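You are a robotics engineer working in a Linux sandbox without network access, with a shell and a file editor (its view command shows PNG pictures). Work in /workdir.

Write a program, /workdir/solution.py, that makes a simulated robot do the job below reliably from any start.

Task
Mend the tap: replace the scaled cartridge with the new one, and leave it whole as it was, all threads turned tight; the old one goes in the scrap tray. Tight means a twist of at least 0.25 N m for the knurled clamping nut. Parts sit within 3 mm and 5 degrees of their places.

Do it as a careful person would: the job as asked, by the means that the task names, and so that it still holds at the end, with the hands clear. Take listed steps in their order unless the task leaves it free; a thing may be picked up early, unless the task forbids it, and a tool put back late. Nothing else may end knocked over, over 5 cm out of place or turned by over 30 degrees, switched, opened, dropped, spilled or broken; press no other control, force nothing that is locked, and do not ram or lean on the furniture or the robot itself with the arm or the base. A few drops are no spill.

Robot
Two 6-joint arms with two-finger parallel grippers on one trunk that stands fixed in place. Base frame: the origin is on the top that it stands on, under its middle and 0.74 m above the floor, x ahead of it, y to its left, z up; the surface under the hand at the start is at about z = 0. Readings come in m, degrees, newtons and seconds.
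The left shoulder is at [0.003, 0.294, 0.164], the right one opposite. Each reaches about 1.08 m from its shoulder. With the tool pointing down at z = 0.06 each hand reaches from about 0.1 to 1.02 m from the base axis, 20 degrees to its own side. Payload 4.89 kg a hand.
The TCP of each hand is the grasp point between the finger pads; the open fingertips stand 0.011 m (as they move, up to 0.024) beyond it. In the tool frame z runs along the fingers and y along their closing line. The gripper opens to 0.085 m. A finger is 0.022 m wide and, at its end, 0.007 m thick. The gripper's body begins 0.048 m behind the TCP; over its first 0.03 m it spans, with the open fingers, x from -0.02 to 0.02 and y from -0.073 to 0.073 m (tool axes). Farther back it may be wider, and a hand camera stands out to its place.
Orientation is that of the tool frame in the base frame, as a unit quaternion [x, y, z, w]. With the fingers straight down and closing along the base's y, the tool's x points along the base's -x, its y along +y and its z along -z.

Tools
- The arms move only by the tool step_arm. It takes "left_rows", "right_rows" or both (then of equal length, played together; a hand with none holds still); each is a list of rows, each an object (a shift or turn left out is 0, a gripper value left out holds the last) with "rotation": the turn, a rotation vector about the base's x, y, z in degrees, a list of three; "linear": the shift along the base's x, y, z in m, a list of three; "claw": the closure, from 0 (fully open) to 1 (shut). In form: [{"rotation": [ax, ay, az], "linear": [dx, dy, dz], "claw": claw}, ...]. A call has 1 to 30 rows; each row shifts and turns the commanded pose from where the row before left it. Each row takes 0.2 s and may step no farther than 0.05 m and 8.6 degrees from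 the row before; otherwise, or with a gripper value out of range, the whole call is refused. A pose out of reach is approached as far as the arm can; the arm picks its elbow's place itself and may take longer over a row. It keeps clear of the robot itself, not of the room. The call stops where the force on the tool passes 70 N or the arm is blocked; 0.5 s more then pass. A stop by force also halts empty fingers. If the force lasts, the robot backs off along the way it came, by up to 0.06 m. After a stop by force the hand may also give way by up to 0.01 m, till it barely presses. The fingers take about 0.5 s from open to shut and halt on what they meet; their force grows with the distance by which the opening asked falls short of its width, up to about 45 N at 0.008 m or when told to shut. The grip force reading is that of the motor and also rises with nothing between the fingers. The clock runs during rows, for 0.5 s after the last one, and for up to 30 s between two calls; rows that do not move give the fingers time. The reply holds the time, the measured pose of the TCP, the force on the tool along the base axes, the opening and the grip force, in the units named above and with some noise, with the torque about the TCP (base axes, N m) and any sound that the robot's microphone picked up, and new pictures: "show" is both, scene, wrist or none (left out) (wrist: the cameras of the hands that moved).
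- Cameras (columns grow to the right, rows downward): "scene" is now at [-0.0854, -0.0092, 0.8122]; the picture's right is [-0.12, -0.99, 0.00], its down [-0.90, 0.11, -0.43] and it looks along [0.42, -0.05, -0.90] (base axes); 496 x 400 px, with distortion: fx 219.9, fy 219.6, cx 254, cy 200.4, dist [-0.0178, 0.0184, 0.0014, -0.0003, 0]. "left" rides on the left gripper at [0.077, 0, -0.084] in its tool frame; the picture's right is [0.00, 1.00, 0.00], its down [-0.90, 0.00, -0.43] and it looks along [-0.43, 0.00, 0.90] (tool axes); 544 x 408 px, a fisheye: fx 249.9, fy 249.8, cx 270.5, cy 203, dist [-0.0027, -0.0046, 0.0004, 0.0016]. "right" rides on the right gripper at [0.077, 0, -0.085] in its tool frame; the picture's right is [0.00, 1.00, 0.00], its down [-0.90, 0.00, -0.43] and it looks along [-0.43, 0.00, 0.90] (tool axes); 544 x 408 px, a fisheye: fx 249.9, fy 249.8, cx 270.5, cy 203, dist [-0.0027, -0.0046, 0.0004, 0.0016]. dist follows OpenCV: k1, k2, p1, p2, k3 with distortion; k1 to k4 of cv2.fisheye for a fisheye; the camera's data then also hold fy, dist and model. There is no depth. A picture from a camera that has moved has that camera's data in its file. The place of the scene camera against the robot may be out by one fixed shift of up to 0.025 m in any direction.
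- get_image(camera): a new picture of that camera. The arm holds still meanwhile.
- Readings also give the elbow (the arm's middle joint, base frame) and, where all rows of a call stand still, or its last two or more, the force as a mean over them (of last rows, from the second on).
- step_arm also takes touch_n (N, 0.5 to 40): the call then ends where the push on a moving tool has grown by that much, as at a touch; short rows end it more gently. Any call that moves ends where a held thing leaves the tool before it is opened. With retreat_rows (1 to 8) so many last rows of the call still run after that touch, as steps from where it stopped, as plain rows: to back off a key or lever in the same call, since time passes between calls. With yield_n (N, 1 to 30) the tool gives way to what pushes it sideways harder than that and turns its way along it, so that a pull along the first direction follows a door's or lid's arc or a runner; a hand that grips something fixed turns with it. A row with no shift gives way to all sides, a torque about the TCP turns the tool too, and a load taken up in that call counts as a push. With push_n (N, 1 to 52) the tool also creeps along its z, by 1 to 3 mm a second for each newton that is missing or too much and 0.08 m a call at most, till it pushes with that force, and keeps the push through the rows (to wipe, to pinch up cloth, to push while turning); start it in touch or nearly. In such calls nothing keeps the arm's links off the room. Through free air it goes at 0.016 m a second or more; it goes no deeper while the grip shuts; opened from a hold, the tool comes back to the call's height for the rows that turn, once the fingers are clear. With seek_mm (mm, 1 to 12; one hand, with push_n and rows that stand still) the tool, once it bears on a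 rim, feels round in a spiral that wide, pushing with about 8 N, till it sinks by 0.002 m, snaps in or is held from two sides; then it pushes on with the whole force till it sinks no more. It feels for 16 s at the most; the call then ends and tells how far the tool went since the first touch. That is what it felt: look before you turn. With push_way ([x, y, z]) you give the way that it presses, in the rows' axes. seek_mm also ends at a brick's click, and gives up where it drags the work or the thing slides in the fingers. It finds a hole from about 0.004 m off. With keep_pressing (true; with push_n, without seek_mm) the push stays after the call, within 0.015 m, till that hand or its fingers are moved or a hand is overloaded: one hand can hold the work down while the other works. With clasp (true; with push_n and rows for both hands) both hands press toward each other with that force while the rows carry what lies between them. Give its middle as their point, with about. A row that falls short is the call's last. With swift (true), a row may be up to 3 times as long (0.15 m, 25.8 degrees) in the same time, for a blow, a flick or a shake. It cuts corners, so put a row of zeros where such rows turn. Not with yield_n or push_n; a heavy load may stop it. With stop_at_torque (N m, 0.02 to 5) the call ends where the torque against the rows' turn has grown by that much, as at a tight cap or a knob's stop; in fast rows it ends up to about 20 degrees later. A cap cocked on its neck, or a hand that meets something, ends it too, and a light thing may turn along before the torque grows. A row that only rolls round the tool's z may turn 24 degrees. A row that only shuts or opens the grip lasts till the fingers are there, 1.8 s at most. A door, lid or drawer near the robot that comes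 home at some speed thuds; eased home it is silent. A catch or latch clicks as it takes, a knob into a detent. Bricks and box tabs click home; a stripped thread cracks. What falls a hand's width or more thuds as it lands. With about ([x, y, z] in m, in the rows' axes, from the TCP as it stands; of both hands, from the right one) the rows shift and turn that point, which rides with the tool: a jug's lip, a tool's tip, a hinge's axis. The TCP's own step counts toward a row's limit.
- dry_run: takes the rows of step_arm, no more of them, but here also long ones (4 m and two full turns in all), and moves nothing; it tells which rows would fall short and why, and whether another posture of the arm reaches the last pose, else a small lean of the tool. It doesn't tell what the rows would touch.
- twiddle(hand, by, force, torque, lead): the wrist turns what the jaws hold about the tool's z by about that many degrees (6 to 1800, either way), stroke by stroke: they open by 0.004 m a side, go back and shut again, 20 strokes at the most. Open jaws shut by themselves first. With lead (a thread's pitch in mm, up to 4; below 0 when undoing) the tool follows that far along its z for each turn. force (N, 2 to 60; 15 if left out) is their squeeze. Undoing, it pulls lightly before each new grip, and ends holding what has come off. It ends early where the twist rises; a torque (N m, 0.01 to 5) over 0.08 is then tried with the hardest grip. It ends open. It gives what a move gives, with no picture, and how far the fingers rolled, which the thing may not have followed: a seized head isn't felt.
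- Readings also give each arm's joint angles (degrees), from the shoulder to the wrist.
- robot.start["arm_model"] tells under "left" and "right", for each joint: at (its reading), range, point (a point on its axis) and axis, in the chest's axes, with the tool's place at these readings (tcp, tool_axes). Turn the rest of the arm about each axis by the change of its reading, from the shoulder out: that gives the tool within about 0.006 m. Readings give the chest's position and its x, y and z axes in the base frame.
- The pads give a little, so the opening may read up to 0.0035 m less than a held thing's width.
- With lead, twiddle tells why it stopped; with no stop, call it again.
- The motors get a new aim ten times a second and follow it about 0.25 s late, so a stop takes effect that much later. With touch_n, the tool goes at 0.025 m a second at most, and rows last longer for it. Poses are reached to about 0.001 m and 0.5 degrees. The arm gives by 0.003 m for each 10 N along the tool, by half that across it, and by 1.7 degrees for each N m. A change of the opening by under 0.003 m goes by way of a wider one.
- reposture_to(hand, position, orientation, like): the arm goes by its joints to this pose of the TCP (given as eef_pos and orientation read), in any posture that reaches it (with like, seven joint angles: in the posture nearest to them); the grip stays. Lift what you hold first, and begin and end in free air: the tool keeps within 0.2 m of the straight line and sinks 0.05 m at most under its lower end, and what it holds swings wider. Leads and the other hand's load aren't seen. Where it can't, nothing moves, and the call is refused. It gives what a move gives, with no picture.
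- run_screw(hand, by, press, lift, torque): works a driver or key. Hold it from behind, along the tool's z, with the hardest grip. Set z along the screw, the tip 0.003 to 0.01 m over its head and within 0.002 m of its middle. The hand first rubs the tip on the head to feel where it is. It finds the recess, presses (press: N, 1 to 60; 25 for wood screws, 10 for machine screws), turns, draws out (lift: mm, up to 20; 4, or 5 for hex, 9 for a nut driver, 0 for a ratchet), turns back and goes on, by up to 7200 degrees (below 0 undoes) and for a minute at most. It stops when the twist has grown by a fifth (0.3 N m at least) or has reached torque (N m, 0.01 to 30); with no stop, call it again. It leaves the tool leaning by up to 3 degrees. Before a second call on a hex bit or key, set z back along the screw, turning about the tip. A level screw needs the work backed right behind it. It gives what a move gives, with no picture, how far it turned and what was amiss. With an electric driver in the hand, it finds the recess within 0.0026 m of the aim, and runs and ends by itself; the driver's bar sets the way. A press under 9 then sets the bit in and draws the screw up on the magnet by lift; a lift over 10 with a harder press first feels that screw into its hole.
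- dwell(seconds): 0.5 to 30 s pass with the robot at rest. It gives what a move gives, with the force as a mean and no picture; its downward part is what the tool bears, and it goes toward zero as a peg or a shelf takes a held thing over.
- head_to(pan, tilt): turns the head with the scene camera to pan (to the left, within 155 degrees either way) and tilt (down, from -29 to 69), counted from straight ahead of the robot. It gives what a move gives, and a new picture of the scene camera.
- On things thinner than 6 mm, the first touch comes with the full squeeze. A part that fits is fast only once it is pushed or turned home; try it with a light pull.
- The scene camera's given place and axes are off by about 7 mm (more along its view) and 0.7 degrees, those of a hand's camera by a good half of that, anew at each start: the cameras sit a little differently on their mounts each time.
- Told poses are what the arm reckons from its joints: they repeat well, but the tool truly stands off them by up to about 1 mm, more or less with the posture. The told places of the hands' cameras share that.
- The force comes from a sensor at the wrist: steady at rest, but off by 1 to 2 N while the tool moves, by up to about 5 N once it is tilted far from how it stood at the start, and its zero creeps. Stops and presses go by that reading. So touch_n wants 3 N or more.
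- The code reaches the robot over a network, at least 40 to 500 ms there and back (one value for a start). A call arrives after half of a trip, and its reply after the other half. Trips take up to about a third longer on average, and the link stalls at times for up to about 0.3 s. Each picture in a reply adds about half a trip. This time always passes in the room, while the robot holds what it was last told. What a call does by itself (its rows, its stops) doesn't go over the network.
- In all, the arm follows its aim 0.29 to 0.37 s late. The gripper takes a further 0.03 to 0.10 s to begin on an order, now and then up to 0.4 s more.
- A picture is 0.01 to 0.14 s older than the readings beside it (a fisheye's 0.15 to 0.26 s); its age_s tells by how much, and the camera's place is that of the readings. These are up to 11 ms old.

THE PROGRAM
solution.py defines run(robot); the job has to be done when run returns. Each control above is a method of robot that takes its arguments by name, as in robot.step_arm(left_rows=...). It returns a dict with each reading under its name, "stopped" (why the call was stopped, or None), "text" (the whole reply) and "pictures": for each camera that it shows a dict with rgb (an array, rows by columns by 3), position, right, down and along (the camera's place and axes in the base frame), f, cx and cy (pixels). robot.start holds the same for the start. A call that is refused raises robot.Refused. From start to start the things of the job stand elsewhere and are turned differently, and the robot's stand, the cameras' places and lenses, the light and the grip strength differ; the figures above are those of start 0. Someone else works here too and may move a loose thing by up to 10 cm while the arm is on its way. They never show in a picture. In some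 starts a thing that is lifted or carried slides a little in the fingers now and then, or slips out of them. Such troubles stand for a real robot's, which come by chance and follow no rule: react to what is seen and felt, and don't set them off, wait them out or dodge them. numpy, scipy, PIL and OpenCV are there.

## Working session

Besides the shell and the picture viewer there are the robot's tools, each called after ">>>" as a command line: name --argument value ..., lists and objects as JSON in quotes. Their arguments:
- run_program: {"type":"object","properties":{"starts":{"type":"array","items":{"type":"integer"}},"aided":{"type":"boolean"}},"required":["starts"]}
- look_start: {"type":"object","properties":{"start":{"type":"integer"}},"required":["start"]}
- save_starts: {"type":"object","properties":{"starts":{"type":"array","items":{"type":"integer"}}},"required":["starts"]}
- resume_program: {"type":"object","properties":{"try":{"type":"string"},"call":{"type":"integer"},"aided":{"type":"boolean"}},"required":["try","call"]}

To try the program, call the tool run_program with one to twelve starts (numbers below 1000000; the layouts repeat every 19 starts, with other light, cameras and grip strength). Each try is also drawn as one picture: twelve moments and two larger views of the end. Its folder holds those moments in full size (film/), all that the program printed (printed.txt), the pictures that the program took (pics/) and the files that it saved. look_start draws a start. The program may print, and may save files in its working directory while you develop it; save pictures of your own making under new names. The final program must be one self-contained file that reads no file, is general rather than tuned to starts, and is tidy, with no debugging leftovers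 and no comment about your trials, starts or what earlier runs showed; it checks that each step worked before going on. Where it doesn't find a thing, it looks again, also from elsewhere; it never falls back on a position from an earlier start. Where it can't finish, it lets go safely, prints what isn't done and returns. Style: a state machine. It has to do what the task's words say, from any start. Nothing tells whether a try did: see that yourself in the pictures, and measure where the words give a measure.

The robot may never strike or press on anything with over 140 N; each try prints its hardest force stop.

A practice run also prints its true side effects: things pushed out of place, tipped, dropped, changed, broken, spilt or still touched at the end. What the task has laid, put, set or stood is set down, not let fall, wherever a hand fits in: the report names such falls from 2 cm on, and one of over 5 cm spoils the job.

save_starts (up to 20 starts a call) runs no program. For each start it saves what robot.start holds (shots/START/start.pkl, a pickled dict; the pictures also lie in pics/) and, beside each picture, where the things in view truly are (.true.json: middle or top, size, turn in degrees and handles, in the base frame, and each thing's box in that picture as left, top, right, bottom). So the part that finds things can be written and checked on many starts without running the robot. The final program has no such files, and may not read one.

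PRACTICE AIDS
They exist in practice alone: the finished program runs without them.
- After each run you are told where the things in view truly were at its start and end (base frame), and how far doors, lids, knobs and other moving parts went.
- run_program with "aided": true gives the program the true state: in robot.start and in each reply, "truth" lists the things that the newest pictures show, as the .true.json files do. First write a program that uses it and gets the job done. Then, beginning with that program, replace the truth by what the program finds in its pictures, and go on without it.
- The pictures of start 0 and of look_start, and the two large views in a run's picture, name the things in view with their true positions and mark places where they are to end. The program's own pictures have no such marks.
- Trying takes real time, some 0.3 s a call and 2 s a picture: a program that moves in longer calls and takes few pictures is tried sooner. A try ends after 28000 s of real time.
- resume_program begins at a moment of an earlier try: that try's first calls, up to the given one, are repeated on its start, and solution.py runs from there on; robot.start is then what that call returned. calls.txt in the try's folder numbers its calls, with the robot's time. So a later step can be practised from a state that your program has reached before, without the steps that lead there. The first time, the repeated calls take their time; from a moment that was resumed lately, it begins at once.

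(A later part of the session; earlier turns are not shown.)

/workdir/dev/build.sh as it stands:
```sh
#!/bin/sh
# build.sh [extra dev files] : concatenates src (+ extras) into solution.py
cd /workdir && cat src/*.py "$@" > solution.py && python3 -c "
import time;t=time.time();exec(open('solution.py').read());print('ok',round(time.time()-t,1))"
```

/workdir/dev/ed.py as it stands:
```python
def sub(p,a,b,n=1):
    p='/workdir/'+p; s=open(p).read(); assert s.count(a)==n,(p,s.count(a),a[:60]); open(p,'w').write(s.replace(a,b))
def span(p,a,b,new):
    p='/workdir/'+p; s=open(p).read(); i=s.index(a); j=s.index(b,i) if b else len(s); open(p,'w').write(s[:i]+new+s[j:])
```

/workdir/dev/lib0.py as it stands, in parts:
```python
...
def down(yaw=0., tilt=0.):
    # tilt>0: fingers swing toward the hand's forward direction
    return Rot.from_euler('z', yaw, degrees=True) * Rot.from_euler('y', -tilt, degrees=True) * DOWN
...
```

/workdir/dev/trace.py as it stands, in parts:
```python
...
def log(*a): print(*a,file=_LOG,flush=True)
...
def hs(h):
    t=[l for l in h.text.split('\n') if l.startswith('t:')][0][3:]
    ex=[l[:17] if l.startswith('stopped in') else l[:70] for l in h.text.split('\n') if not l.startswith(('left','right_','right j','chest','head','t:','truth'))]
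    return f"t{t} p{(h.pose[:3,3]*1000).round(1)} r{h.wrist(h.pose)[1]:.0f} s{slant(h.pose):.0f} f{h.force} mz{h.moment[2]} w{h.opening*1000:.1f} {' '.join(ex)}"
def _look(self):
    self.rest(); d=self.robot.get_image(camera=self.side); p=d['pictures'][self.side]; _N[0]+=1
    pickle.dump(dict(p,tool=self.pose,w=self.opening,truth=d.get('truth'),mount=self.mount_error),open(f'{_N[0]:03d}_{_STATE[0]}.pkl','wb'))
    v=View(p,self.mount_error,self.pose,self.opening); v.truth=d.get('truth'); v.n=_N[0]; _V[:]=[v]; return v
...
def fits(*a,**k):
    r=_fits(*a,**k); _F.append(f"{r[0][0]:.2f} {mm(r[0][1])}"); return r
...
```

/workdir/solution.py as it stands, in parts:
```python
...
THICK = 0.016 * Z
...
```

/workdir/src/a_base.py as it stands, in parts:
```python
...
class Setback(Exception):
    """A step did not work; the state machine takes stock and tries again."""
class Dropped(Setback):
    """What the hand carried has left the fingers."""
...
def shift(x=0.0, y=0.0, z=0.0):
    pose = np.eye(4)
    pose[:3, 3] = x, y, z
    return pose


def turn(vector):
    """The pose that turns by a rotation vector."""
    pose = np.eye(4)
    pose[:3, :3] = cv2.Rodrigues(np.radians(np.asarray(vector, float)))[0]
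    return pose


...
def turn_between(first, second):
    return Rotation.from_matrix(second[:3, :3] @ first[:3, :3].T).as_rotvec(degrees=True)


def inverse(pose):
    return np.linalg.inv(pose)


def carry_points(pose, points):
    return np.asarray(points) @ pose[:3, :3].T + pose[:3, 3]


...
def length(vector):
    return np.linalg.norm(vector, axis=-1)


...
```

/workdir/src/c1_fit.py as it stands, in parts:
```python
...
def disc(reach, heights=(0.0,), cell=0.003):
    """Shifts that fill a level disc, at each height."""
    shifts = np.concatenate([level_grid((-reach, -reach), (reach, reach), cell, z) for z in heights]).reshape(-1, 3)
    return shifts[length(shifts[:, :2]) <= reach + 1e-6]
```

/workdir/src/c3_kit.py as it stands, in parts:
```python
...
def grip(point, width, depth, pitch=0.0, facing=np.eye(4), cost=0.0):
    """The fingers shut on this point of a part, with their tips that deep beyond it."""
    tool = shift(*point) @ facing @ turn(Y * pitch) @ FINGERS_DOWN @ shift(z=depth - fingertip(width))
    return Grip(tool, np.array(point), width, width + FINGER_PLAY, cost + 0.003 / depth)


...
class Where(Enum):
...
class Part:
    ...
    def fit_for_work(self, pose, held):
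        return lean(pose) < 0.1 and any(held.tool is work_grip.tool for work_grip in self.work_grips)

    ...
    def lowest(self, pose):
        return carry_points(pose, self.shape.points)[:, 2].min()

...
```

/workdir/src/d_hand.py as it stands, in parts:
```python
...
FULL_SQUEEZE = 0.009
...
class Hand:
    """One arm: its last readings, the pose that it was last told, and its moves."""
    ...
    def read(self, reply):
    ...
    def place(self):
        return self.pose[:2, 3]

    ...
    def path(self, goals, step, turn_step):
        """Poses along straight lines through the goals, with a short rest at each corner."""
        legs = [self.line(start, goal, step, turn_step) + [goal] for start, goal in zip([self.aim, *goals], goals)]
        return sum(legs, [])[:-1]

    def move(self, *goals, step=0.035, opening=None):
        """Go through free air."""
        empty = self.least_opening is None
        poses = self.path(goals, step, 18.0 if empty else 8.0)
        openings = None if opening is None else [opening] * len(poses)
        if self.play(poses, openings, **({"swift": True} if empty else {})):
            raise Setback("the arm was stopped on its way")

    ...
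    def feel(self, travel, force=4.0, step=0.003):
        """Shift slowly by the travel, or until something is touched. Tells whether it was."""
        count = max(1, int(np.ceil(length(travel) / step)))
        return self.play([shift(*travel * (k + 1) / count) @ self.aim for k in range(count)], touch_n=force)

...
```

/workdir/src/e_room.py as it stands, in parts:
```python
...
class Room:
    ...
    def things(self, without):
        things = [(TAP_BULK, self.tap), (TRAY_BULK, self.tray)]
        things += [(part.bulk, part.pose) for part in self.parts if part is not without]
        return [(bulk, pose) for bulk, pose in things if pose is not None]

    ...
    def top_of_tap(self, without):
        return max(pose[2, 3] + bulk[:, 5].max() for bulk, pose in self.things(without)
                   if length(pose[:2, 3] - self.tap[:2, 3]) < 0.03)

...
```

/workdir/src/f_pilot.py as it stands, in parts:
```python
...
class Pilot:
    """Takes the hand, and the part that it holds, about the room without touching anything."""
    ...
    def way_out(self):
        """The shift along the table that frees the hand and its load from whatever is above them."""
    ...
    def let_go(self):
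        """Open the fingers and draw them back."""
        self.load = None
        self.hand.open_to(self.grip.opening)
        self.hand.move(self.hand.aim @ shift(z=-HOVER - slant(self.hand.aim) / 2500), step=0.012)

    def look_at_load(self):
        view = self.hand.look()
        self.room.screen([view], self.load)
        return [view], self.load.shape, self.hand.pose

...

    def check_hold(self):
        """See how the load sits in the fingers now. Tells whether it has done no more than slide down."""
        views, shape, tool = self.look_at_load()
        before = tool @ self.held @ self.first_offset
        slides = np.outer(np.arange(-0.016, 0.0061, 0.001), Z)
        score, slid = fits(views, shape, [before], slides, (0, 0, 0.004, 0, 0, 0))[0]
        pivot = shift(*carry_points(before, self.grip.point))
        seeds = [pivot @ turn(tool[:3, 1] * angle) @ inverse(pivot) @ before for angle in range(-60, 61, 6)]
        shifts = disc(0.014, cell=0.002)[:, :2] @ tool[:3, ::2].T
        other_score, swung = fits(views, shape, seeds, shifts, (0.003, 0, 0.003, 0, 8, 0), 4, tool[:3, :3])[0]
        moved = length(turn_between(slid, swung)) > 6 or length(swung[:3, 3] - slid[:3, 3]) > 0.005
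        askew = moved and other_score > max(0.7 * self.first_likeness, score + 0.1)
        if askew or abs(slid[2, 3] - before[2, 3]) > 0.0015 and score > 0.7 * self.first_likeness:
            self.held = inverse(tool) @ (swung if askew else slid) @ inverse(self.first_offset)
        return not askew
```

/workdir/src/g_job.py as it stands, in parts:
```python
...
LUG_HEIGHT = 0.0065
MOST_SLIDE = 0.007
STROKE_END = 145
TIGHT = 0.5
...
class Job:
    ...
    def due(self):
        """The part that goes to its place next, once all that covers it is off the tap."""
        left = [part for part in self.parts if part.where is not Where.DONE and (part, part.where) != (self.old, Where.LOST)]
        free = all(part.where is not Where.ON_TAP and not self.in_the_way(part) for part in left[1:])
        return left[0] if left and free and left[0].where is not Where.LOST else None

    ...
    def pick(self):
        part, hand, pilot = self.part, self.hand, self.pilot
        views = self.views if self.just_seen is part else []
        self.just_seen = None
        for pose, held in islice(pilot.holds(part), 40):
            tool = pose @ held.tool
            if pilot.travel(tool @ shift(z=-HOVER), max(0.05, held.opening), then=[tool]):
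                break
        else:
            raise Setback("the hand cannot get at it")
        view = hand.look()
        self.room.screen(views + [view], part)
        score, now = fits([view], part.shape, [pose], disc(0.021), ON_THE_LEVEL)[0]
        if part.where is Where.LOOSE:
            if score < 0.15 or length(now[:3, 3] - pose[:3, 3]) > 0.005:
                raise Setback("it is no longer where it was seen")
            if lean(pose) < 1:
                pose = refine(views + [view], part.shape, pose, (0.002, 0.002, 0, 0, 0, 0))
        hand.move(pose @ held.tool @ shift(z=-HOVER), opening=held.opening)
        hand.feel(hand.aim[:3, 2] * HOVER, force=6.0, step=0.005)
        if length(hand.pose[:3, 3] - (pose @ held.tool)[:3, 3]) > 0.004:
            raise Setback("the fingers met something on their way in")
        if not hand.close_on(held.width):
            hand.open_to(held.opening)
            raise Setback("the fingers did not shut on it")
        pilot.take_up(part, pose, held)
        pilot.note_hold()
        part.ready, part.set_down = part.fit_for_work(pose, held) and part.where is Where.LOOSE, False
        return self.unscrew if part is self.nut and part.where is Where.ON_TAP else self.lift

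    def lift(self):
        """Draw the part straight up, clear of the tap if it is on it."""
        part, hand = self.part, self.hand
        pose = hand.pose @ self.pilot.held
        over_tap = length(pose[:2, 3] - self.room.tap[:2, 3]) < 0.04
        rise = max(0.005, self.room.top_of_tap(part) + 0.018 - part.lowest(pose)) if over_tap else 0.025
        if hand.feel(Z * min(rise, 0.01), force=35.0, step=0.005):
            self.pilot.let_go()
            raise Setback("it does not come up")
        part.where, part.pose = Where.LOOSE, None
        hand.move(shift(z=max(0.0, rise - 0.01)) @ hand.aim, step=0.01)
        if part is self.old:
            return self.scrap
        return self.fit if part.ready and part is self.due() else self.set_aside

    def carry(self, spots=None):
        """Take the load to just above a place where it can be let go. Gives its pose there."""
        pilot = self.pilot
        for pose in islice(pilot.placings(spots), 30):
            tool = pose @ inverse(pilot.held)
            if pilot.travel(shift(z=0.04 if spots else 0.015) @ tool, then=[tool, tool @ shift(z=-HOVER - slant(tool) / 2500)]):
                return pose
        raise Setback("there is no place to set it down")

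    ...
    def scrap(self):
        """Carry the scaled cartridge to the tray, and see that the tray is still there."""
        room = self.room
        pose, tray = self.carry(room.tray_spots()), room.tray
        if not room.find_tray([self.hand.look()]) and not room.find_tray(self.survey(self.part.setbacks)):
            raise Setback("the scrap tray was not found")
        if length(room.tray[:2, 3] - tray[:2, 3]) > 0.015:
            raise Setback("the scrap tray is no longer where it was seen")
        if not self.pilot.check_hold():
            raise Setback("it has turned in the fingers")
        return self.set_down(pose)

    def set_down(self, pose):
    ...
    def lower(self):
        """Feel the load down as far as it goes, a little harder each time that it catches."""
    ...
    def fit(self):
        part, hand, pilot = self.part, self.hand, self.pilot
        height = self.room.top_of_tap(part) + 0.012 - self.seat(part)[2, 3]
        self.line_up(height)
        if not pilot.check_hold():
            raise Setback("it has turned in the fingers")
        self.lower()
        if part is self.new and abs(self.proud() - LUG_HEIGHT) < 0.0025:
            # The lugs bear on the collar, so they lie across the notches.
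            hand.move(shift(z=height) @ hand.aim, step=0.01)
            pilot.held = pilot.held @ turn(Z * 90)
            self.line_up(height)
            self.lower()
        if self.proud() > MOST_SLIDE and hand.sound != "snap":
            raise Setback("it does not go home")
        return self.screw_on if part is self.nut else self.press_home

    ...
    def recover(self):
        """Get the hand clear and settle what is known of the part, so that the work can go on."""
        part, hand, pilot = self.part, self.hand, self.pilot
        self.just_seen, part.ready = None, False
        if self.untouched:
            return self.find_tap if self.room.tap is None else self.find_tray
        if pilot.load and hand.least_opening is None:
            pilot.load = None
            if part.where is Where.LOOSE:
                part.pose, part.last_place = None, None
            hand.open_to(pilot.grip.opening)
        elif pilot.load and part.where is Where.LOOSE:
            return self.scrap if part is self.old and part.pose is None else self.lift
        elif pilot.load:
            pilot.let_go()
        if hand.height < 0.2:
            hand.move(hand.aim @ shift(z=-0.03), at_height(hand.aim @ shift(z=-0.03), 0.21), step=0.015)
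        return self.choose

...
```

View /workdir/v1.png

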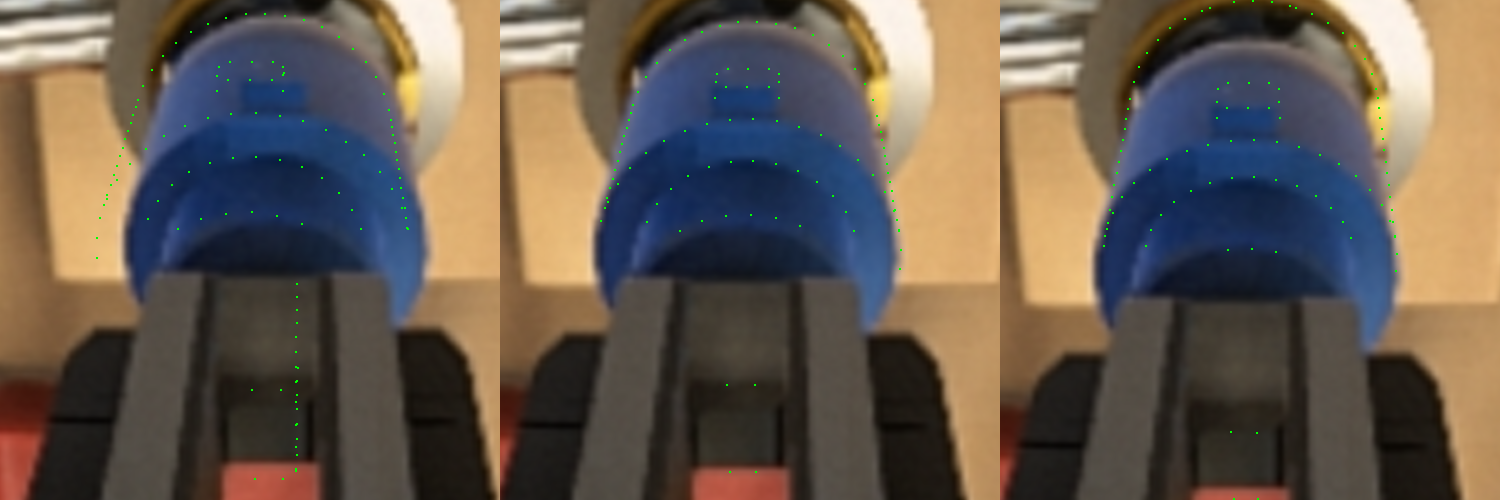

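```bash
cd /workdir && python3 - <<'E'
exec(open('dev/ed.py').read())
span('src/f_pilot.py','    def check_hold',None,'''    def check_hold(self):
        """See how the load sits in the fingers now. Tells whether it has done no more than slide up or down."""
        views, shape, tool = self.look_at_load()
        before, axes = tool @ self.held @ self.first_offset, tool[:3, :3]
        seeds = [shift(z=slide) @ before for slide in np.arange(-0.015, 0.01, 0.003)]
        score, seen = fits(views, shape, seeds, disc(0), (0.0004, 0.0004, 0.004, 0.5, 0.5, 0), len(seeds))[0]
        pivot = shift(*carry_points(before, self.grip.point))
        seeds = [pivot @ turn(axes[:, 1] * angle) @ inverse(pivot) @ before for angle in range(-60, 61, 6)]
        shifts = disc(0.014, cell=0.002)[:, :2] @ axes[:, ::2].T
        swung_score, swung = fits(views, shape, seeds, shifts, (0.003, 0.0004, 0.003, 0.5, 8, 0), 4, axes)[0]
        if swung_score > score + 0.08:
            score, seen = swung_score, swung
        if score < 0.7 * self.first_likeness:
            return True
        if length(turn_between(before, seen)) > 5 or length(seen[:2, 3] - before[:2, 3]) > 0.005:
            self.held = inverse(tool) @ seen @ inverse(self.first_offset)
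            return False
        if abs(slide := seen[2, 3] - before[2, 3]) > 0.0015:
            self.held = inverse(tool) @ shift(z=slide) @ tool @ self.held
        return True

    def slide(self):
        """How far the load has slid out of the fingers from where they meant to hold it."""
        return (self.held @ self.grip.tool)[2, 3]
''')
sub('src/g_job.py','''        if not pilot.check_hold():
            raise Setback("it has turned in the fingers")
        self.lower()''','''        if not pilot.check_hold() or not LEAST_SLIDE < pilot.slide() < MOST_SLIDE:
            raise Setback("it has shifted in the fingers")
        self.lower()''')
sub('src/g_job.py','MOST_SLIDE = 0.007\n','LEAST_SLIDE, MOST_SLIDE = -0.002, 0.007\n')
sub('src/g_job.py','''        part.ready, part.set_down = part.fit_for_work(pose, held) and part.where is Where.LOOSE, False
''','''        part.ready = part.fit_for_work(pose, held) and (part.where is Where.LOOSE or part is self.old)
        part.set_down = False
''')
span('src/g_job.py','    def lift(self):','    def carry','''    def lift(self):
        """Draw the part straight up: clear of the tap if it is on it, else once it is out from under things."""
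        part, hand, pilot = self.part, self.hand, self.pilot
        pose, rise, steps = hand.pose @ pilot.held, 0.025, [0.01 * Z]
        if length(carry_points(pose, THICK)[:2] - self.room.tap[:2, 3]) < 0.04:
            rise = max(0.01, self.room.top_of_tap(part) + 0.018 - part.lowest(pose))
        elif (way := pilot.way_out()).any():
            steps = [0.003 * Z, way, 0.007 * Z]
        if any(hand.feel(step, force=35.0 if step[2] else 8.0, step=0.005) for step in steps):
            pilot.let_go()
            raise Setback("it does not come free")
        part.where, part.pose = Where.LOOSE, None
        hand.move(shift(z=rise - 0.01) @ hand.aim, step=0.01)
        if part.ready and part is self.old:
            return self.scrap
        return self.fit if part.ready and part is self.due() else self.set_aside

''')
sub('src/g_job.py','''        if not self.pilot.check_hold():
            raise Setback("it has turned in the fingers")
        return self.set_down(pose)''','''        return self.set_down(pose) if self.pilot.check_hold() else self.scrap''')
sub('src/g_job.py','''            return self.scrap if part is self.old and part.pose is None else self.lift''','''            return self.scrap if part is self.old and part.pose is None and part.setbacks % 4 else self.lift''')
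E
cat > dev/inject.py <<'E'


_INJ=dict(rng=None,left=None,count={})
_tu=Pilot.take_up
def _take(s,part,pose,held):
    _tu(s,part,pose,held)
    if _INJ['rng'] is None: _INJ['rng']=np.random.default_rng(int(abs(s.hand.mount_error[0,3])*1e9)%100000)
    r=_INJ['rng']; _INJ['left']=None
    if _STATE[0].startswith(('pick','unscrew')) and _INJ['count'].get(part.name,0)<1 and r.random()<(0.5 if 'cartridge' not in part.name else 0.85): _INJ['left']=int(r.integers(2,26))
Pilot.take_up=_take
_mv=Hand.move; _pl=Hand.play
def _move(s,*goals,step=0.035,opening=None):
    if s.least_opening is None or _INJ['left'] is None: return _mv(s,*goals,step=step,opening=opening)
    poses=s.path(goals,step,8.0); n=_INJ['left']; J=_JOB[0]; part=J.part
    while n<len(poses) and part.lowest(poses[n]@J.pilot.held)<0.05: n+=1
    if n>=len(poses): _INJ['left']=max(0,n-len(poses)); return _mv(s,*goals,step=step,opening=opening)
    _INJ['left']=None; _INJ['count'][part.name]=1; w=J.pilot.grip.width; s.least_opening=None
    ps=(poses+[poses[-1]]*3)[:n+4]
    _pl(s,ps,[max(0,w-FULL_SQUEEZE)]*n+[w+0.006]*4)
    log('  INJECTED',hs(s)); raise Dropped('injected')
Hand.move=_move
_print=print
def print(*a,**k):
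    if 'file' in k: return _print(*a,**k)
    t=' '.join(map(str,a))
    if 'is in its place.' not in t: _print(t.replace('Setback with the ','')[:150])
E
sed -i 's/mount=self.mount_error),open/mount=self.mount_error,parts=_JOB[0] and {p.name:p.pose for p in _JOB[0].parts},held=_JOB[0] and _JOB[0].pilot.held,tray=_JOB[0] and _JOB[0].room.tray),open/' dev/trace.py
sed -i "s/^_wrap(Pilot,'take_up',.*/_wrap(Pilot,'take_up',lambda s,r,a,k:f\"{(s.held[:3,3]*1000).round(1)} pt{a[2].point*1000} w{a[2].width*1000:.0f}+{(a[2].opening-a[2].width)*1000:.0f} rel{slant(a[2].tool):.0f}\")/" dev/trace.py
dev/build.sh dev/trace.py dev/inject.py
```

```text
ok 1.1
```

>>> run_program --starts '[100,101,102,103,104,105,106,107,108,109,110,114]' --aided true

```text
start 100: the program ran to its end; ended at 803 s after 619 calls; force stops 0; side effects: none; picture: runs/023_start100/film.png
truly, at the start (base frame, m): new cartridge middle [0.343, 0.006, 0.035], turned -42.0 degrees; chrome tap cover middle [0.235, -0.1, 0.094], turned -90.0 degrees; spare tap lever middle [0.272, -0.1, 0.13], turned -90.0 degrees; scrap tray top [0.226, 0.182, 0.004], turned -66.0 degrees; tap leaflet middle [0.548, 0.152, 0.133], turned -89.0 degrees
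truly, at the end (base frame, m): new cartridge middle [0.235, -0.1, 0.093], turned 90.0 degrees; chrome tap cover middle [0.235, -0.1, 0.094], turned 61.0 degrees; spare tap lever middle [0.272, -0.1, 0.13], turned -90.0 degrees; scaled cartridge middle [0.23, 0.18, 0.039], turned -30.0 degrees; scrap tray top [0.226, 0.182, 0.004], turned -66.0 degrees; scrap tray middle [0.226, 0.182, 0.014], turned -66.0 degrees; tap leaflet middle [0.548, 0.152, 0.133], turned -89.0 degrees
lever (lift): injected
clamping nut (set_aside): injected
new cartridge (fit): injected
clamping nut (fit): it has shifted in the fingers
The tap is mended.

start 101: the program ran to its end; ended at 795 s after 633 calls; force stops 0; side effects: none; picture: runs/023_start101/film.png
truly, at the start (base frame, m): new cartridge middle [0.138, 0.028, 0.035], turned -73.0 degrees; chrome tap cover middle [0.285, -0.1, 0.094], turned -90.0 degrees; spare tap lever middle [0.322, -0.1, 0.13], turned -90.0 degrees; scrap tray top [0.232, 0.233, 0.004], turned -94.0 degrees; tap leaflet middle [0.583, 0.032, 0.133], turned -87.0 degrees; scrap tray middle [0.232, 0.233, 0.014], turned -94.0 degrees
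truly, at the end (base frame, m): new cartridge middle [0.285, -0.1, 0.093], turned -90.0 degrees; chrome tap cover middle [0.285, -0.1, 0.094], turned 39.0 degrees; spare tap lever middle [0.322, -0.1, 0.13], turned -90.0 degrees; scaled cartridge middle [0.235, 0.231, 0.039], turned -30.0 degrees; scrap tray top [0.232, 0.233, 0.004], turned -94.0 degrees; scrap tray middle [0.232, 0.233, 0.014], turned -94.0 degrees
new cartridge (fit): injected
clamping nut (fit): injected
cover (fit): injected
The tap is mended.

start 102: the program ran to its end; ended at 534 s after 457 calls; force stops 1, the hardest at 70 N; side effects: none; picture: runs/023_start102/film.png
truly, at the start (base frame, m): new cartridge middle [0.25, 0.028, 0.035], turned 131.0 degrees; chrome tap cover middle [0.285, -0.1, 0.094], turned -90.0 degrees; spare tap lever middle [0.322, -0.1, 0.13], turned -90.0 degrees; scrap tray top [0.381, 0.222, 0.004], turned -86.0 degrees; tap leaflet middle [0.626, 0.247, 0.133], turned -108.0 degrees; scrap tray middle [0.381, 0.222, 0.014], turned -86.0 degrees
truly, at the end (base frame, m): new cartridge middle [0.269, -0.037, 0.053], turned -156.0 degrees; knurled clamping nut middle [0.425, 0.0, 0.009], turned -72.0 degrees; chrome tap cover middle [0.425, -0.205, 0.014], turned -74.0 degrees; spare tap lever middle [0.177, -0.036, 0.02], turned -31.0 degrees; scaled cartridge middle [0.381, 0.216, 0.039], turned -30.0 degrees; scrap tray top [0.381, 0.222, 0.004], turned -86.0 degrees; scrap tray middle [0.381, 0.222, 0.014], turned -86.0 degrees; tap leaflet middle [0.626, 0.247, 0.133], turned -108.0 degrees
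lever (set_aside): injected
cover (set_aside): injected
clamping nut (set_aside): injected
new cartridge (fit): injected
new cartridge (find): it was not found
new cartridge (find): it was not found
new cartridge (find): it was not found
Not done: the new cartridge could not be found; the clamping nut is not in its place; the cover is not in its place; the lever is not in its place.

start 103: the program ran to its end; ended at 883 s after 718 calls; force stops 0; side effects: none; picture: runs/023_start103/film.png
truly, at the start (base frame, m): new cartridge middle [0.172, -0.057, 0.035], turned -116.0 degrees; chrome tap cover middle [0.285, -0.1, 0.094], turned -90.0 degrees; spare tap lever middle [0.322, -0.1, 0.13], turned -90.0 degrees; scrap tray top [0.233, 0.115, 0.004], turned -27.0 degrees; tap leaflet middle [0.591, 0.166, 0.133], turned -83.0 degrees; scrap tray middle [0.233, 0.115, 0.014], turned -27.0 degrees
truly, at the end (base frame, m): new cartridge middle [0.285, -0.1, 0.093], turned 90.0 degrees; chrome tap cover middle [0.285, -0.1, 0.094], turned 45.0 degrees; spare tap lever middle [0.322, -0.1, 0.13], turned -90.0 degrees; scaled cartridge middle [0.235, 0.11, 0.039], turned -30.0 degrees; scrap tray top [0.233, 0.115, 0.004], turned -27.0 degrees; scrap tray middle [0.233, 0.115, 0.014], turned -27.0 degrees
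cover (set_aside): injected
clamping nut (set_aside): injected
new cartridge (fit): injected
new cartridge (fit): the part left the fingers
The tap is mended.

start 104: the program ran to its end; ended at 1268 s after 974 calls; force stops 0; side effects: none; picture: runs/023_start104/film.png
truly, at the start (base frame, m): new cartridge middle [0.209, 0.061, 0.035], turned 177.0 degrees; chrome tap cover middle [0.285, -0.1, 0.094], turned -90.0 degrees; spare tap lever middle [0.322, -0.1, 0.13], turned -90.0 degrees; scrap tray top [0.369, 0.223, 0.004], turned -96.0 degrees; tap leaflet middle [0.591, 0.129, 0.133], turned -90.0 degrees; scrap tray middle [0.369, 0.223, 0.014], turned -96.0 degrees
truly, at the end (base frame, m): new cartridge middle [0.328, 0.1, 0.035], turned -90.0 degrees; chrome tap cover middle [0.285, -0.1, 0.094], turned 68.0 degrees; spare tap lever middle [0.322, -0.1, 0.13], turned -90.0 degrees; scrap tray top [0.369, 0.223, 0.004], turned -96.0 degrees
clamping nut (set_aside): injected
scaled cartridge (lift): injected
scaled cartridge (find): it was not found
scaled cartridge (find): it was not found
scaled cartridge (find): it was not found
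new cartridge (fit): it does not go home
new cartridge (set_aside): injected
new cartridge (fit): it does not go home
new cartridge (fit): it does not go home
new cartridge (fit): it does not go home
new cartridge (fit): it does not go home
new cartridge (fit): it has shifted in the fingers
Not done: the scaled cartridge could not be found.

start 105: the program ran to its end; ended at 786 s after 557 calls; force stops 0; side effects: none; picture: runs/023_start105/film.png
truly, at the start (base frame, m): new cartridge middle [0.398, 0.037, 0.035], turned -80.0 degrees; chrome tap cover middle [0.285, -0.1, 0.094], turned -90.0 degrees; spare tap lever middle [0.322, -0.1, 0.13], turned -90.0 degrees; scrap tray top [0.304, 0.174, 0.004], turned -80.0 degrees; tap leaflet middle [0.644, 0.09, 0.133], turned -100.0 degrees; scrap tray middle [0.304, 0.174, 0.014], turned -80.0 degrees
truly, at the end (base frame, m): new cartridge middle [0.475, -0.335, 0.035], turned 9.0 degrees; knurled clamping nut middle [0.335, -0.28, 0.009], turned -100.0 degrees; chrome tap cover middle [0.425, -0.205, 0.014], turned -63.0 degrees; spare tap lever middle [0.168, -0.007, 0.018], turned 62.0 degrees; scaled cartridge middle [0.285, -0.1, 0.093], turned -90.0 degrees; scrap tray top [0.304, 0.174, 0.004], turned -80.0 degrees
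lever (set_aside): injected
cover (set_aside): injected
scaled cartridge (lift): injected
scaled cartridge (find): it was not found
scaled cartridge (find): it was not found
scaled cartridge (find): it was not found
new cartridge (fit): injected
new cartridge (set_aside): the part left the fingers
new cartridge (fit): it does not go home
new cartridge (set_aside): something is in the way where it was to stand
new cartridge (set_aside): something is in the way where it was to stand
new cartridge (set_aside): something is in the way where it was to stand
new cartridge (set_aside): something is in the way where it was to stand
new cartridge (set_aside): something is in the way where it was to stand
new cartridge (set_aside): something is in the way where it was to stand
new cartridge (set_aside): something is in the way where it was to stand
Not done: the scaled cartridge could not be found; the new cartridge is not in its place; the clamping nut is not in its place; the cover is not in it

start 106: the program ran to its end; ended at 487 s after 405 calls; force stops 0; side effects: none; picture: runs/023_start106/film.png
truly, at the start (base frame, m): new cartridge middle [0.132, -0.138, 0.035], turned 141.0 degrees; chrome tap cover middle [0.235, -0.05, 0.094], turned -90.0 degrees; spare tap lever middle [0.272, -0.05, 0.13], turned -90.0 degrees; scrap tray top [0.336, 0.143, 0.004], turned -128.0 degrees; tap leaflet middle [0.563, 0.07, 0.133], turned -82.0 degrees; scrap tray middle [0.336, 0.143, 0.014], turned -128.0 degrees
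truly, at the end (base frame, m): new cartridge middle [0.208, 0.194, 0.021], turned 89.0 degrees; knurled clamping nut middle [0.217, 0.11, 0.009], turned -74.0 degrees; chrome tap cover middle [0.15, 0.111, 0.014], turned -102.0 degrees; spare tap lever middle [0.411, -0.164, 0.02], turned -105.0 degrees; scaled cartridge middle [0.235, -0.05, 0.093], turned -88.0 degrees; scrap tray top [0.336, 0.143, 0.004], turned -128.0 degrees; scrap tray middle [0.336, 0.143, 0.014], turned -128.0 degrees
cover (set_aside): injected
clamping nut (set_aside): injected
scaled cartridge (scrap): injected
scaled cartridge (find): it was not found
scaled cartridge (find): it was not found
scaled cartridge (find): it was not found
new cartridge (fit): it does not go home
new cartridge (set_aside): there is no place to set it down
new cartridge (set_aside): there is no place to set it down
new cartridge (set_aside): there is no place to set it down
new cartridge (set_aside): there is no place to set it down
new cartridge (set_aside): there is no place to set it down
new cartridge (set_aside): there is no place to set it down
new cartridge (set_aside): there is no place to set it down
new cartridge (set_aside): there is no place to set it down
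new cartridge (set_aside): there is no place to set it down
Not done: the scaled cartridge could not be found; the new cartridge is not in its place; the clamping nut is not in its place; the cover is not in it

start 107: the program ran to its end; ended at 678 s after 475 calls; force stops 1, the hardest at 70 N; side effects: none; picture: runs/023_start107/film.png
truly, at the start (base frame, m): new cartridge middle [0.11, 0.095, 0.035], turned 78.0 degrees; chrome tap cover middle [0.285, -0.05, 0.094], turned -90.0 degrees; spare tap lever middle [0.322, -0.05, 0.13], turned -90.0 degrees; scrap tray top [0.289, 0.192, 0.004], turned -116.0 degrees; tap leaflet middle [0.654, 0.12, 0.133], turned -99.0 degrees; scrap tray middle [0.289, 0.192, 0.014], turned -116.0 degrees
truly, at the end (base frame, m): new cartridge middle [0.299, -0.106, 0.053], turned 58.0 degrees; knurled clamping nut middle [0.426, -0.155, 0.009], turned -133.0 degrees; chrome tap cover middle [0.424, 0.044, 0.014], turned -60.0 degrees; spare tap lever middle [0.168, 0.007, 0.02], turned -18.0 degrees; scaled cartridge middle [0.285, -0.05, 0.093], turned -89.0 degrees; scrap tray top [0.289, 0.192, 0.004], turned -116.0 degrees; scrap tray middle [0.289, 0.192, 0.014], turned -116.0 degrees
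lever (set_aside): injected
cover (set_aside): injected
scaled cartridge (scrap): injected
scaled cartridge (find): it was not found
scaled cartridge (find): it was not found
scaled cartridge (find): it was not found
new cartridge (fit): injected
new cartridge (find): it was not found
new cartridge (find): it was not found
new cartridge (find): it was not found
Not done: the scaled cartridge could not be found; the new cartridge could not be found; the clamping nut is not in its place; the cover is not in its

start 108: the program ran to its end; ended at 2507 s after 1681 calls; force stops 0; side effects: none; picture: runs/023_start108/film.png
truly, at the start (base frame, m): new cartridge middle [0.381, 0.078, 0.035], turned 141.0 degrees; chrome tap cover middle [0.285, -0.1, 0.094], turned -90.0 degrees; spare tap lever middle [0.322, -0.1, 0.13], turned -90.0 degrees; scrap tray top [0.185, 0.088, 0.004], turned -116.0 degrees; tap leaflet middle [0.658, 0.017, 0.133], turned -86.0 degrees
truly, at the end (base frame, m): new cartridge middle [0.285, -0.1, 0.093], turned -90.0 degrees; chrome tap cover middle [0.285, -0.1, 0.094], turned 29.0 degrees; spare tap lever middle [0.322, -0.1, 0.13], turned -90.0 degrees; scaled cartridge middle [0.185, 0.089, 0.039], turned -17.0 degrees; scrap tray top [0.186, 0.091, 0.004], turned -117.0 degrees; scrap tray middle [0.186, 0.091, 0.014], turned -117.0 degrees
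lever (set_aside): injected
cover (set_aside): injected
clamping nut (set_aside): injected
scaled cartridge (scrap): injected
new cartridge (fit): injected
lever (set_aside): the part left the fingers
lever (set_aside): the part left the fingers
lever (press_home): it does not snap on
lever (set_aside): the part left the fingers
lever (set_aside): the part left the fingers
lever (set_aside): the part left the fingers
lever (set_aside): the part left the fingers
lever (pick): it is no longer where it was seen
The tap is mended.

start 109: the program ran to its end; ended at 532 s after 448 calls; force stops 0; side effects: sr cartridge old was dropped, not set down; picture: runs/023_start109/film.png
truly, at the start (base frame, m): new cartridge middle [0.141, 0.145, 0.035], turned 167.0 degrees; chrome tap cover middle [0.285, 0.0, 0.094], turned -90.0 degrees; spare tap lever middle [0.322, 0.0, 0.13], turned -90.0 degrees; scrap tray top [0.316, 0.183, 0.004], turned -93.0 degrees; tap leaflet middle [0.588, 0.289, 0.133], turned -81.0 degrees
truly, at the end (base frame, m): new cartridge middle [0.244, 0.043, 0.053], turned -118.0 degrees; knurled clamping nut middle [0.321, -0.188, 0.009], turned -59.0 degrees; chrome tap cover middle [0.425, -0.105, 0.014], turned -59.0 degrees; spare tap lever middle [0.158, -0.038, 0.02], turned -30.0 degrees; scaled cartridge middle [0.32, 0.181, 0.039], turned -15.0 degrees; scrap tray top [0.316, 0.183, 0.004], turned -93.0 degrees
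clamping nut (set_aside): injected
scaled cartridge (scrap): injected
new cartridge (fit): injected
new cartridge (find): it was not found
CRASH ore/wj1f56qky4pmjc7l0r6b6l7whnnw7hp6-python3-3.13.15/lib/python3.13/functools.py", line 1025, in __get__
    val = self.func(instance)
  File "s

start 110: the program ran to its end; ended at 1291 s after 856 calls; force stops 0; side effects: none; picture: runs/023_start110/film.png
truly, at the start (base frame, m): new cartridge middle [0.166, -0.019, 0.035], turned -126.0 degrees; chrome tap cover middle [0.285, -0.1, 0.094], turned -90.0 degrees; spare tap lever middle [0.322, -0.1, 0.13], turned -90.0 degrees; scrap tray top [0.381, 0.086, 0.004], turned 140.0 degrees; tap leaflet middle [0.638, 0.144, 0.133], turned -102.0 degrees; scrap tray middle [0.381, 0.086, 0.014], turned 140.0 degrees
truly, at the end (base frame, m): new cartridge middle [0.285, -0.1, 0.093], turned 90.0 degrees; chrome tap cover middle [0.285, -0.1, 0.094], turned 158.0 degrees; spare tap lever middle [0.322, -0.1, 0.13], turned -89.0 degrees; scaled cartridge middle [0.381, 0.086, 0.039], turned -120.0 degrees; scrap tray top [0.381, 0.086, 0.004], turned 140.0 degrees; scrap tray middle [0.381, 0.086, 0.014], turned 140.0 degrees; tap leaflet middle [0.638, 0.144, 0.133], turned -102.0 degrees
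clamping nut (set_aside): injected
new cartridge (fit): injected
cover (fit): injected
cover (find): it was not found
cover (find): it was not found
cover (pick): it is no longer where it was seen
lever (fit): injected
The tap is mended.

start 114: the program ran to its end; ended at 747 s after 550 calls; force stops 0; side effects: none; picture: runs/023_start114/film.png
truly, at the start (base frame, m): new cartridge middle [0.151, -0.012, 0.035], turned -72.0 degrees; chrome tap cover middle [0.285, -0.1, 0.094], turned -90.0 degrees; spare tap lever middle [0.322, -0.1, 0.13], turned -90.0 degrees; scrap tray top [0.389, 0.093, 0.004], turned -80.0 degrees; tap leaflet middle [0.6, 0.203, 0.133], turned -88.0 degrees; scrap tray middle [0.389, 0.093, 0.014], turned -80.0 degrees
truly, at the end (base frame, m): new cartridge middle [0.285, -0.1, 0.093], turned -91.0 degrees; chrome tap cover middle [0.285, -0.1, 0.094], turned 61.0 degrees; spare tap lever middle [0.322, -0.1, 0.13], turned -90.0 degrees; scaled cartridge middle [0.39, 0.09, 0.039], turned -45.0 degrees; scrap tray top [0.389, 0.093, 0.004], turned -80.0 degrees; scrap tray middle [0.389, 0.093, 0.014], turned -80.0 degrees; tap leaflet middle [0.6, 0.203, 0.133], turned -88.0 degrees
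lever (set_aside): injected
clamping nut (set_aside): injected
new cartridge (fit): injected
The tap is mended.
```

```bash
cd /workdir; awk '/^SCRAP/{f=1} f' runs/023_start109/log.txt | grep -v "^RECOVER\|note_hold\|seen\|close_on" | cut -c1-210 | head -70
```

```text
SCRAP scaled cartridge t260.0 p[284.8  -0.1 187.3] r-45 s0 f[ 0.1 -0.1 -1. ] mz0.0 w9.9  cpu15
  INJECTED t263.4 p[320.4 179.8 166.4] r-24 s0 f[ 0.2 -0.4  0.4] mz0.02 w15.9 
  !! Dropped('injected') t263.4 p[320.4 179.8 166.4] r-24 s0 f[ 0.2 -0.4  0.4] mz0.02 w15.9 
FIND scaled cartridge t266.5 p[320.6 179.8 210.6] r-24 s0 f[ 0.2  0.2 -0.5] mz-0.01 w25.5  cpu15
    find_tray True [320. 180.   0.] y90.0 l0.0
    blots []
    blots [(290, 195)]
    recognise pics[45, 46, 47] None ['0.22 [284.6   1.6  93.8] y-15.7 l152.4', '0.19 [282.9  -1.1  91.9] y1.4 l141.7'] true ([0.285, 0.198, 0.021], 172.0, 90)
    recognise pics[48, 49, 50] [280.5 163.3  21.3] y55.8 l89.8 ['0.41 [280.5 163.3  21.3] y55.8 l89.8', '0.41 [280.5 163.3  21.3] y55.7 l89.8'] true ([0.285, 0.198, 0.021], 172.0, 90)
PICK scaled cartridge t310.3 p[329.9 225.2 114.7] r161 s0 f[-0.1 -0.3  0.1] mz-0.01 w85.2  cpu23
    feel False t323.5 p[298.8 224.5  38.5] r-144 s30 f[ 1.9 -1.4 -0.5] mz-0.06 w18.3 
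    take_up [-63.4   0.   19.5] pt[ 0.  0. 63.] w12+7 rel90
LIFT scaled cartridge t326.0 p[298.9 224.6  38.5] r-144 s30 f[ 2.2 -1.1 -0.3] mz-0.04 w13.5  cpu23
    feel False t327.4 p[298.5 224.5  48.3] r-144 s30 f[ 1.9 -1.5 -1.7] mz-0.08 w13.5 
SET_ASIDE scaled cartridge t328.5 p[298.4 224.6  63.4] r-144 s30 f[ 1.8 -1.2 -1.4] mz-0.06 w13.5  cpu24
    carry [ 487.9 -282.1    4.2] y45.0 l15.0 t338.5 p[ 488.3 -279.7   85.1] r8 s75 f[ 2.5 -3.2 -1.7] mz-0.59 w13.5 
    check_hold True pic53 [-63.4   0.   19.5] ['0.15 [ 486.5 -281.8   20.7] y45.1 l14.7', '0.22 [ 488.8 -278.8   32.6] y45.1 l11.1'] true [-28.3   0.   19.6] tilt 15
    feel False t341.1 p[ 488.1 -279.8   75.5] r8 s75 f[ 3.  -3.  -1.7] mz-0.63 w13.5 
    feel True t343.0 p[ 488.4 -279.9   70.1] r8 s75 f[ 2.2 -3.4 -0.1] mz-0.59 w13.5 stopped in row 6 
    let_go t343.0 p[ 488.4 -279.9   70.1] r8 s75 f[ 2.2 -3.4 -0.1] mz-0.59 w13.5 stopped in row 6 
FIND scaled cartridge t346.4 p[ 542.1 -224.9   89.8] r7 s75 f[ 2.5 -3.2 -1.4] mz-0.6 w27.3  cpu24
    blots [(490, -279), (300, -94), (735, -549), (745, -114), (165, -384)]
    recognise pics[54, 55, 56] [ 489.9 -279.6    0. ] y168.4 l0.0 ['0.35 [ 490.1 -279.7   -0.4] y-100.4 l0.4', '0.30 [ 490.2 -279.9   -0.4] y-39.8 l0.9'] true ([0.49, -0.279, 0.035], -101.0, 0)
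    find_tray False [320. 180.   0.] y90.0 l0.0
PICK scaled cartridge t357.2 p[ 476.9 -235.5  115.7] r-87 s0 f[-0.2  0.1 -0.3] mz0.0 w85.2  cpu28
    feel False t366.9 p[ 490.5 -279.3   75.1] r-103 s0 f[0.7 0.5 1.1] mz0.02 w26.4 
    take_up [-0.1  0.  75. ] pt[ 0.  0. 63.] w10+16 rel0
LIFT scaled cartridge t369.6 p[ 490.5 -279.3   75. ] r-103 s0 f[0.6 0.  0.8] mz0.01 w9.9  cpu28
    feel False t370.9 p[ 490.6 -279.2   84.9] r-103 s0 f[ 0.3  0.1 -0.8] mz0.0 w9.9 
SCRAP scaled cartridge t372.1 p[ 490.5 -279.5  100. ] r-103 s0 f[ 0.3  0.3 -0.2] mz0.01 w9.9  cpu28
    carry [320. 180.   4.] y-105.0 l0.0 t379.0 p[320.3 180.9 119. ] r-70 s0 f[ 0.2  0.3 -0.4] mz0.02 w9.9 
    find_tray True [315. 185.   0.] y90.0 l0.0
    check_hold True pic60 [-0.1  0.  75. ] ['0.42 [319.8 180.5  44.2] y-105.1 l0.1', '0.42 [319.9 180.4  44.2] y-105.1 l0.2'] true [ 0.3  0.  40.2] tilt 0
    feel False t384.1 p[320.4 181.   83.9] r-70 s0 f[-0.1  0.   0.6] mz0.01 w9.9 
    feel True t385.9 p[320.3 181.1  79.1] r-70 s0 f[ 0.4 -0.3  1.1] mz0.02 w9.9 stopped in row 6 
    let_go t385.9 p[320.3 181.1  79.1] r-70 s0 f[ 0.4 -0.3  1.1] mz0.02 w9.9 stopped in row 6 
FIND scaled cartridge t388.9 p[320.  180.6 129.3] r-69 s0 f[ 0.6  0.2 -0.7] mz-0.01 w26.1  cpu29
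    blots [(535, 80), (505, 175), (450, 460), (65, 25), (160, 420)]
    recognise pics[61, 62, 63] [320.1 180.5   4. ] y75.3 l0.0 ['0.42 [319.9 180.4  44.2] y-105.1 l0.2', '0.45 [320.1 180.5   4. ] y75.3 l0.0'] true ([0.32, 0.181, 0.039], -15.0, 0)
    find_tray True [320. 185.   0.] y90.0 l0.0
FIND new cartridge t397.7 p[361.1 208.6 115.3] r161 s0 f[0.5 0.  0. ] mz0.0 w84.9  cpu30
    blots [(140, 145), (145, 450), (495, 75), (55, -14), (305, 230)]
    recognise pics[64, 65, 66] [141.2 144.8   0. ] y77.1 l0.0 ['0.45 [320.1 180.5   4. ] y75.3 l0.0', '0.46 [141.2 144.8   0. ] y77.1 l0.0'] true ([0.141, 0.145, 0.035], 167.0, 0)
PICK new cartridge t408.8 p[110.  184.2 115. ] r-125 s0 f[0.5 0.1 0.2] mz0.02 w84.9  cpu32
    feel False t417.0 p[141.6 144.3  76. ] r-81 s0 f[0.3 0.1 0.7] mz0.01 w26.1 
    take_up [ 0.2  0.  75.9] pt[ 0.  0. 63.] w10+16 rel0
LIFT new cartridge t419.9 p[141.6 144.4  75.9] r-81 s0 f[ 0.2 -0.1  0.7] mz0.01 w9.9  cpu32
    feel False t421.2 p[141.7 144.4  85.5] r-81 s0 f[ 0.   0.2 -0.5] mz-0.01 w9.9 
FIT new cartridge t422.4 p[141.8 144.4 100.2] r-81 s0 f[ 0.   0.3 -0.7] mz0.0 w9.9  cpu32
  INJECTED t427.0 p[284.4   0.1 189.5] r45 s0 f[ 0.2 -0.2  0. ] mz0.01 w15.9 heard: thud
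  !! Dropped('injected') t427.0 p[284.4   0.1 189.5] r45 s0 f[ 0.2 -0.2  0. ] mz0.01 w15.9 heard: thud
FIND new cartridge t429.6 p[284.2   0.1 209.7] r44 s0 f[0.2 0.  0.6] mz0.02 w26.1  cpu32
    find_tray True [320. 180.   0.] y90.0 l0.0
    blots []
    blots [(355, 160), (320, 145)]
    recognise pics[74, 75, 76] None ['0.19 [284.8   2.   93.6] y-75.0 l145.5', '0.19 [290.    0.8  86.5] y6.6 l152.9'] true ([0.244, 0.043, 0.053], -118.0, 0)
    recognise pics[77, 78, 79] None ['0.09 [345.3 155.   38.1] y-161.7 l119.6', '0.10 [352.1 120.8  13.6] y94.6 l48.2'] true ([0.244, 0.043, 0.053], -118.0, 0)
    recognise pics[80, 81, 82] None ['0.13 [321.2 154.5  66.1] y-162.8 l132.2', '0.14 [290.9 126.4  25.3] y76.7 l113.3'] true ([0.244, 0.043, 0.053], -118.0, 0)
  !! Setback('it was not found') t484.1 p[274.7 167.3 114.9] r-85 s0 f[ 0.5  0.  -0.1] mz0.01 w85.2 
FIND new cartridge t489.1 p[274.5 167.3 210. ] r-85 s0 f[ 0.3  0.4 -0.7] mz-0.01 w85.2  cpu42
    find_tray True [315. 180.   0.] y84.0 l0.0
    blots []
    blots [(755, -344), (760, -19), (530, 80), (770, -429), (690, 85)]
    recognise pics[88, 89, 90] None ['0.24 [288.8  -9.1  85.8] y-133.3 l167.6', '0.25 [288.7  -2.1  94.4] y135.9 l164.8'] true ([0.244, 0.043, 0.053], -118.0, 0)
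  !! ValueError('cannot reshape array of size 0 into shape (0,2)') t531.6 p[ 705.4 -394.9  195.2] r55 s0 f[ 0.4  0.8 -0.2] mz0.01 w85.2 
Traceback (most recent call last):
  File "solution.py", line 1748, in run
    try: _run(robot)
         ~~~~^^^^^^^
  File "solution.py", line 1686, in run
```

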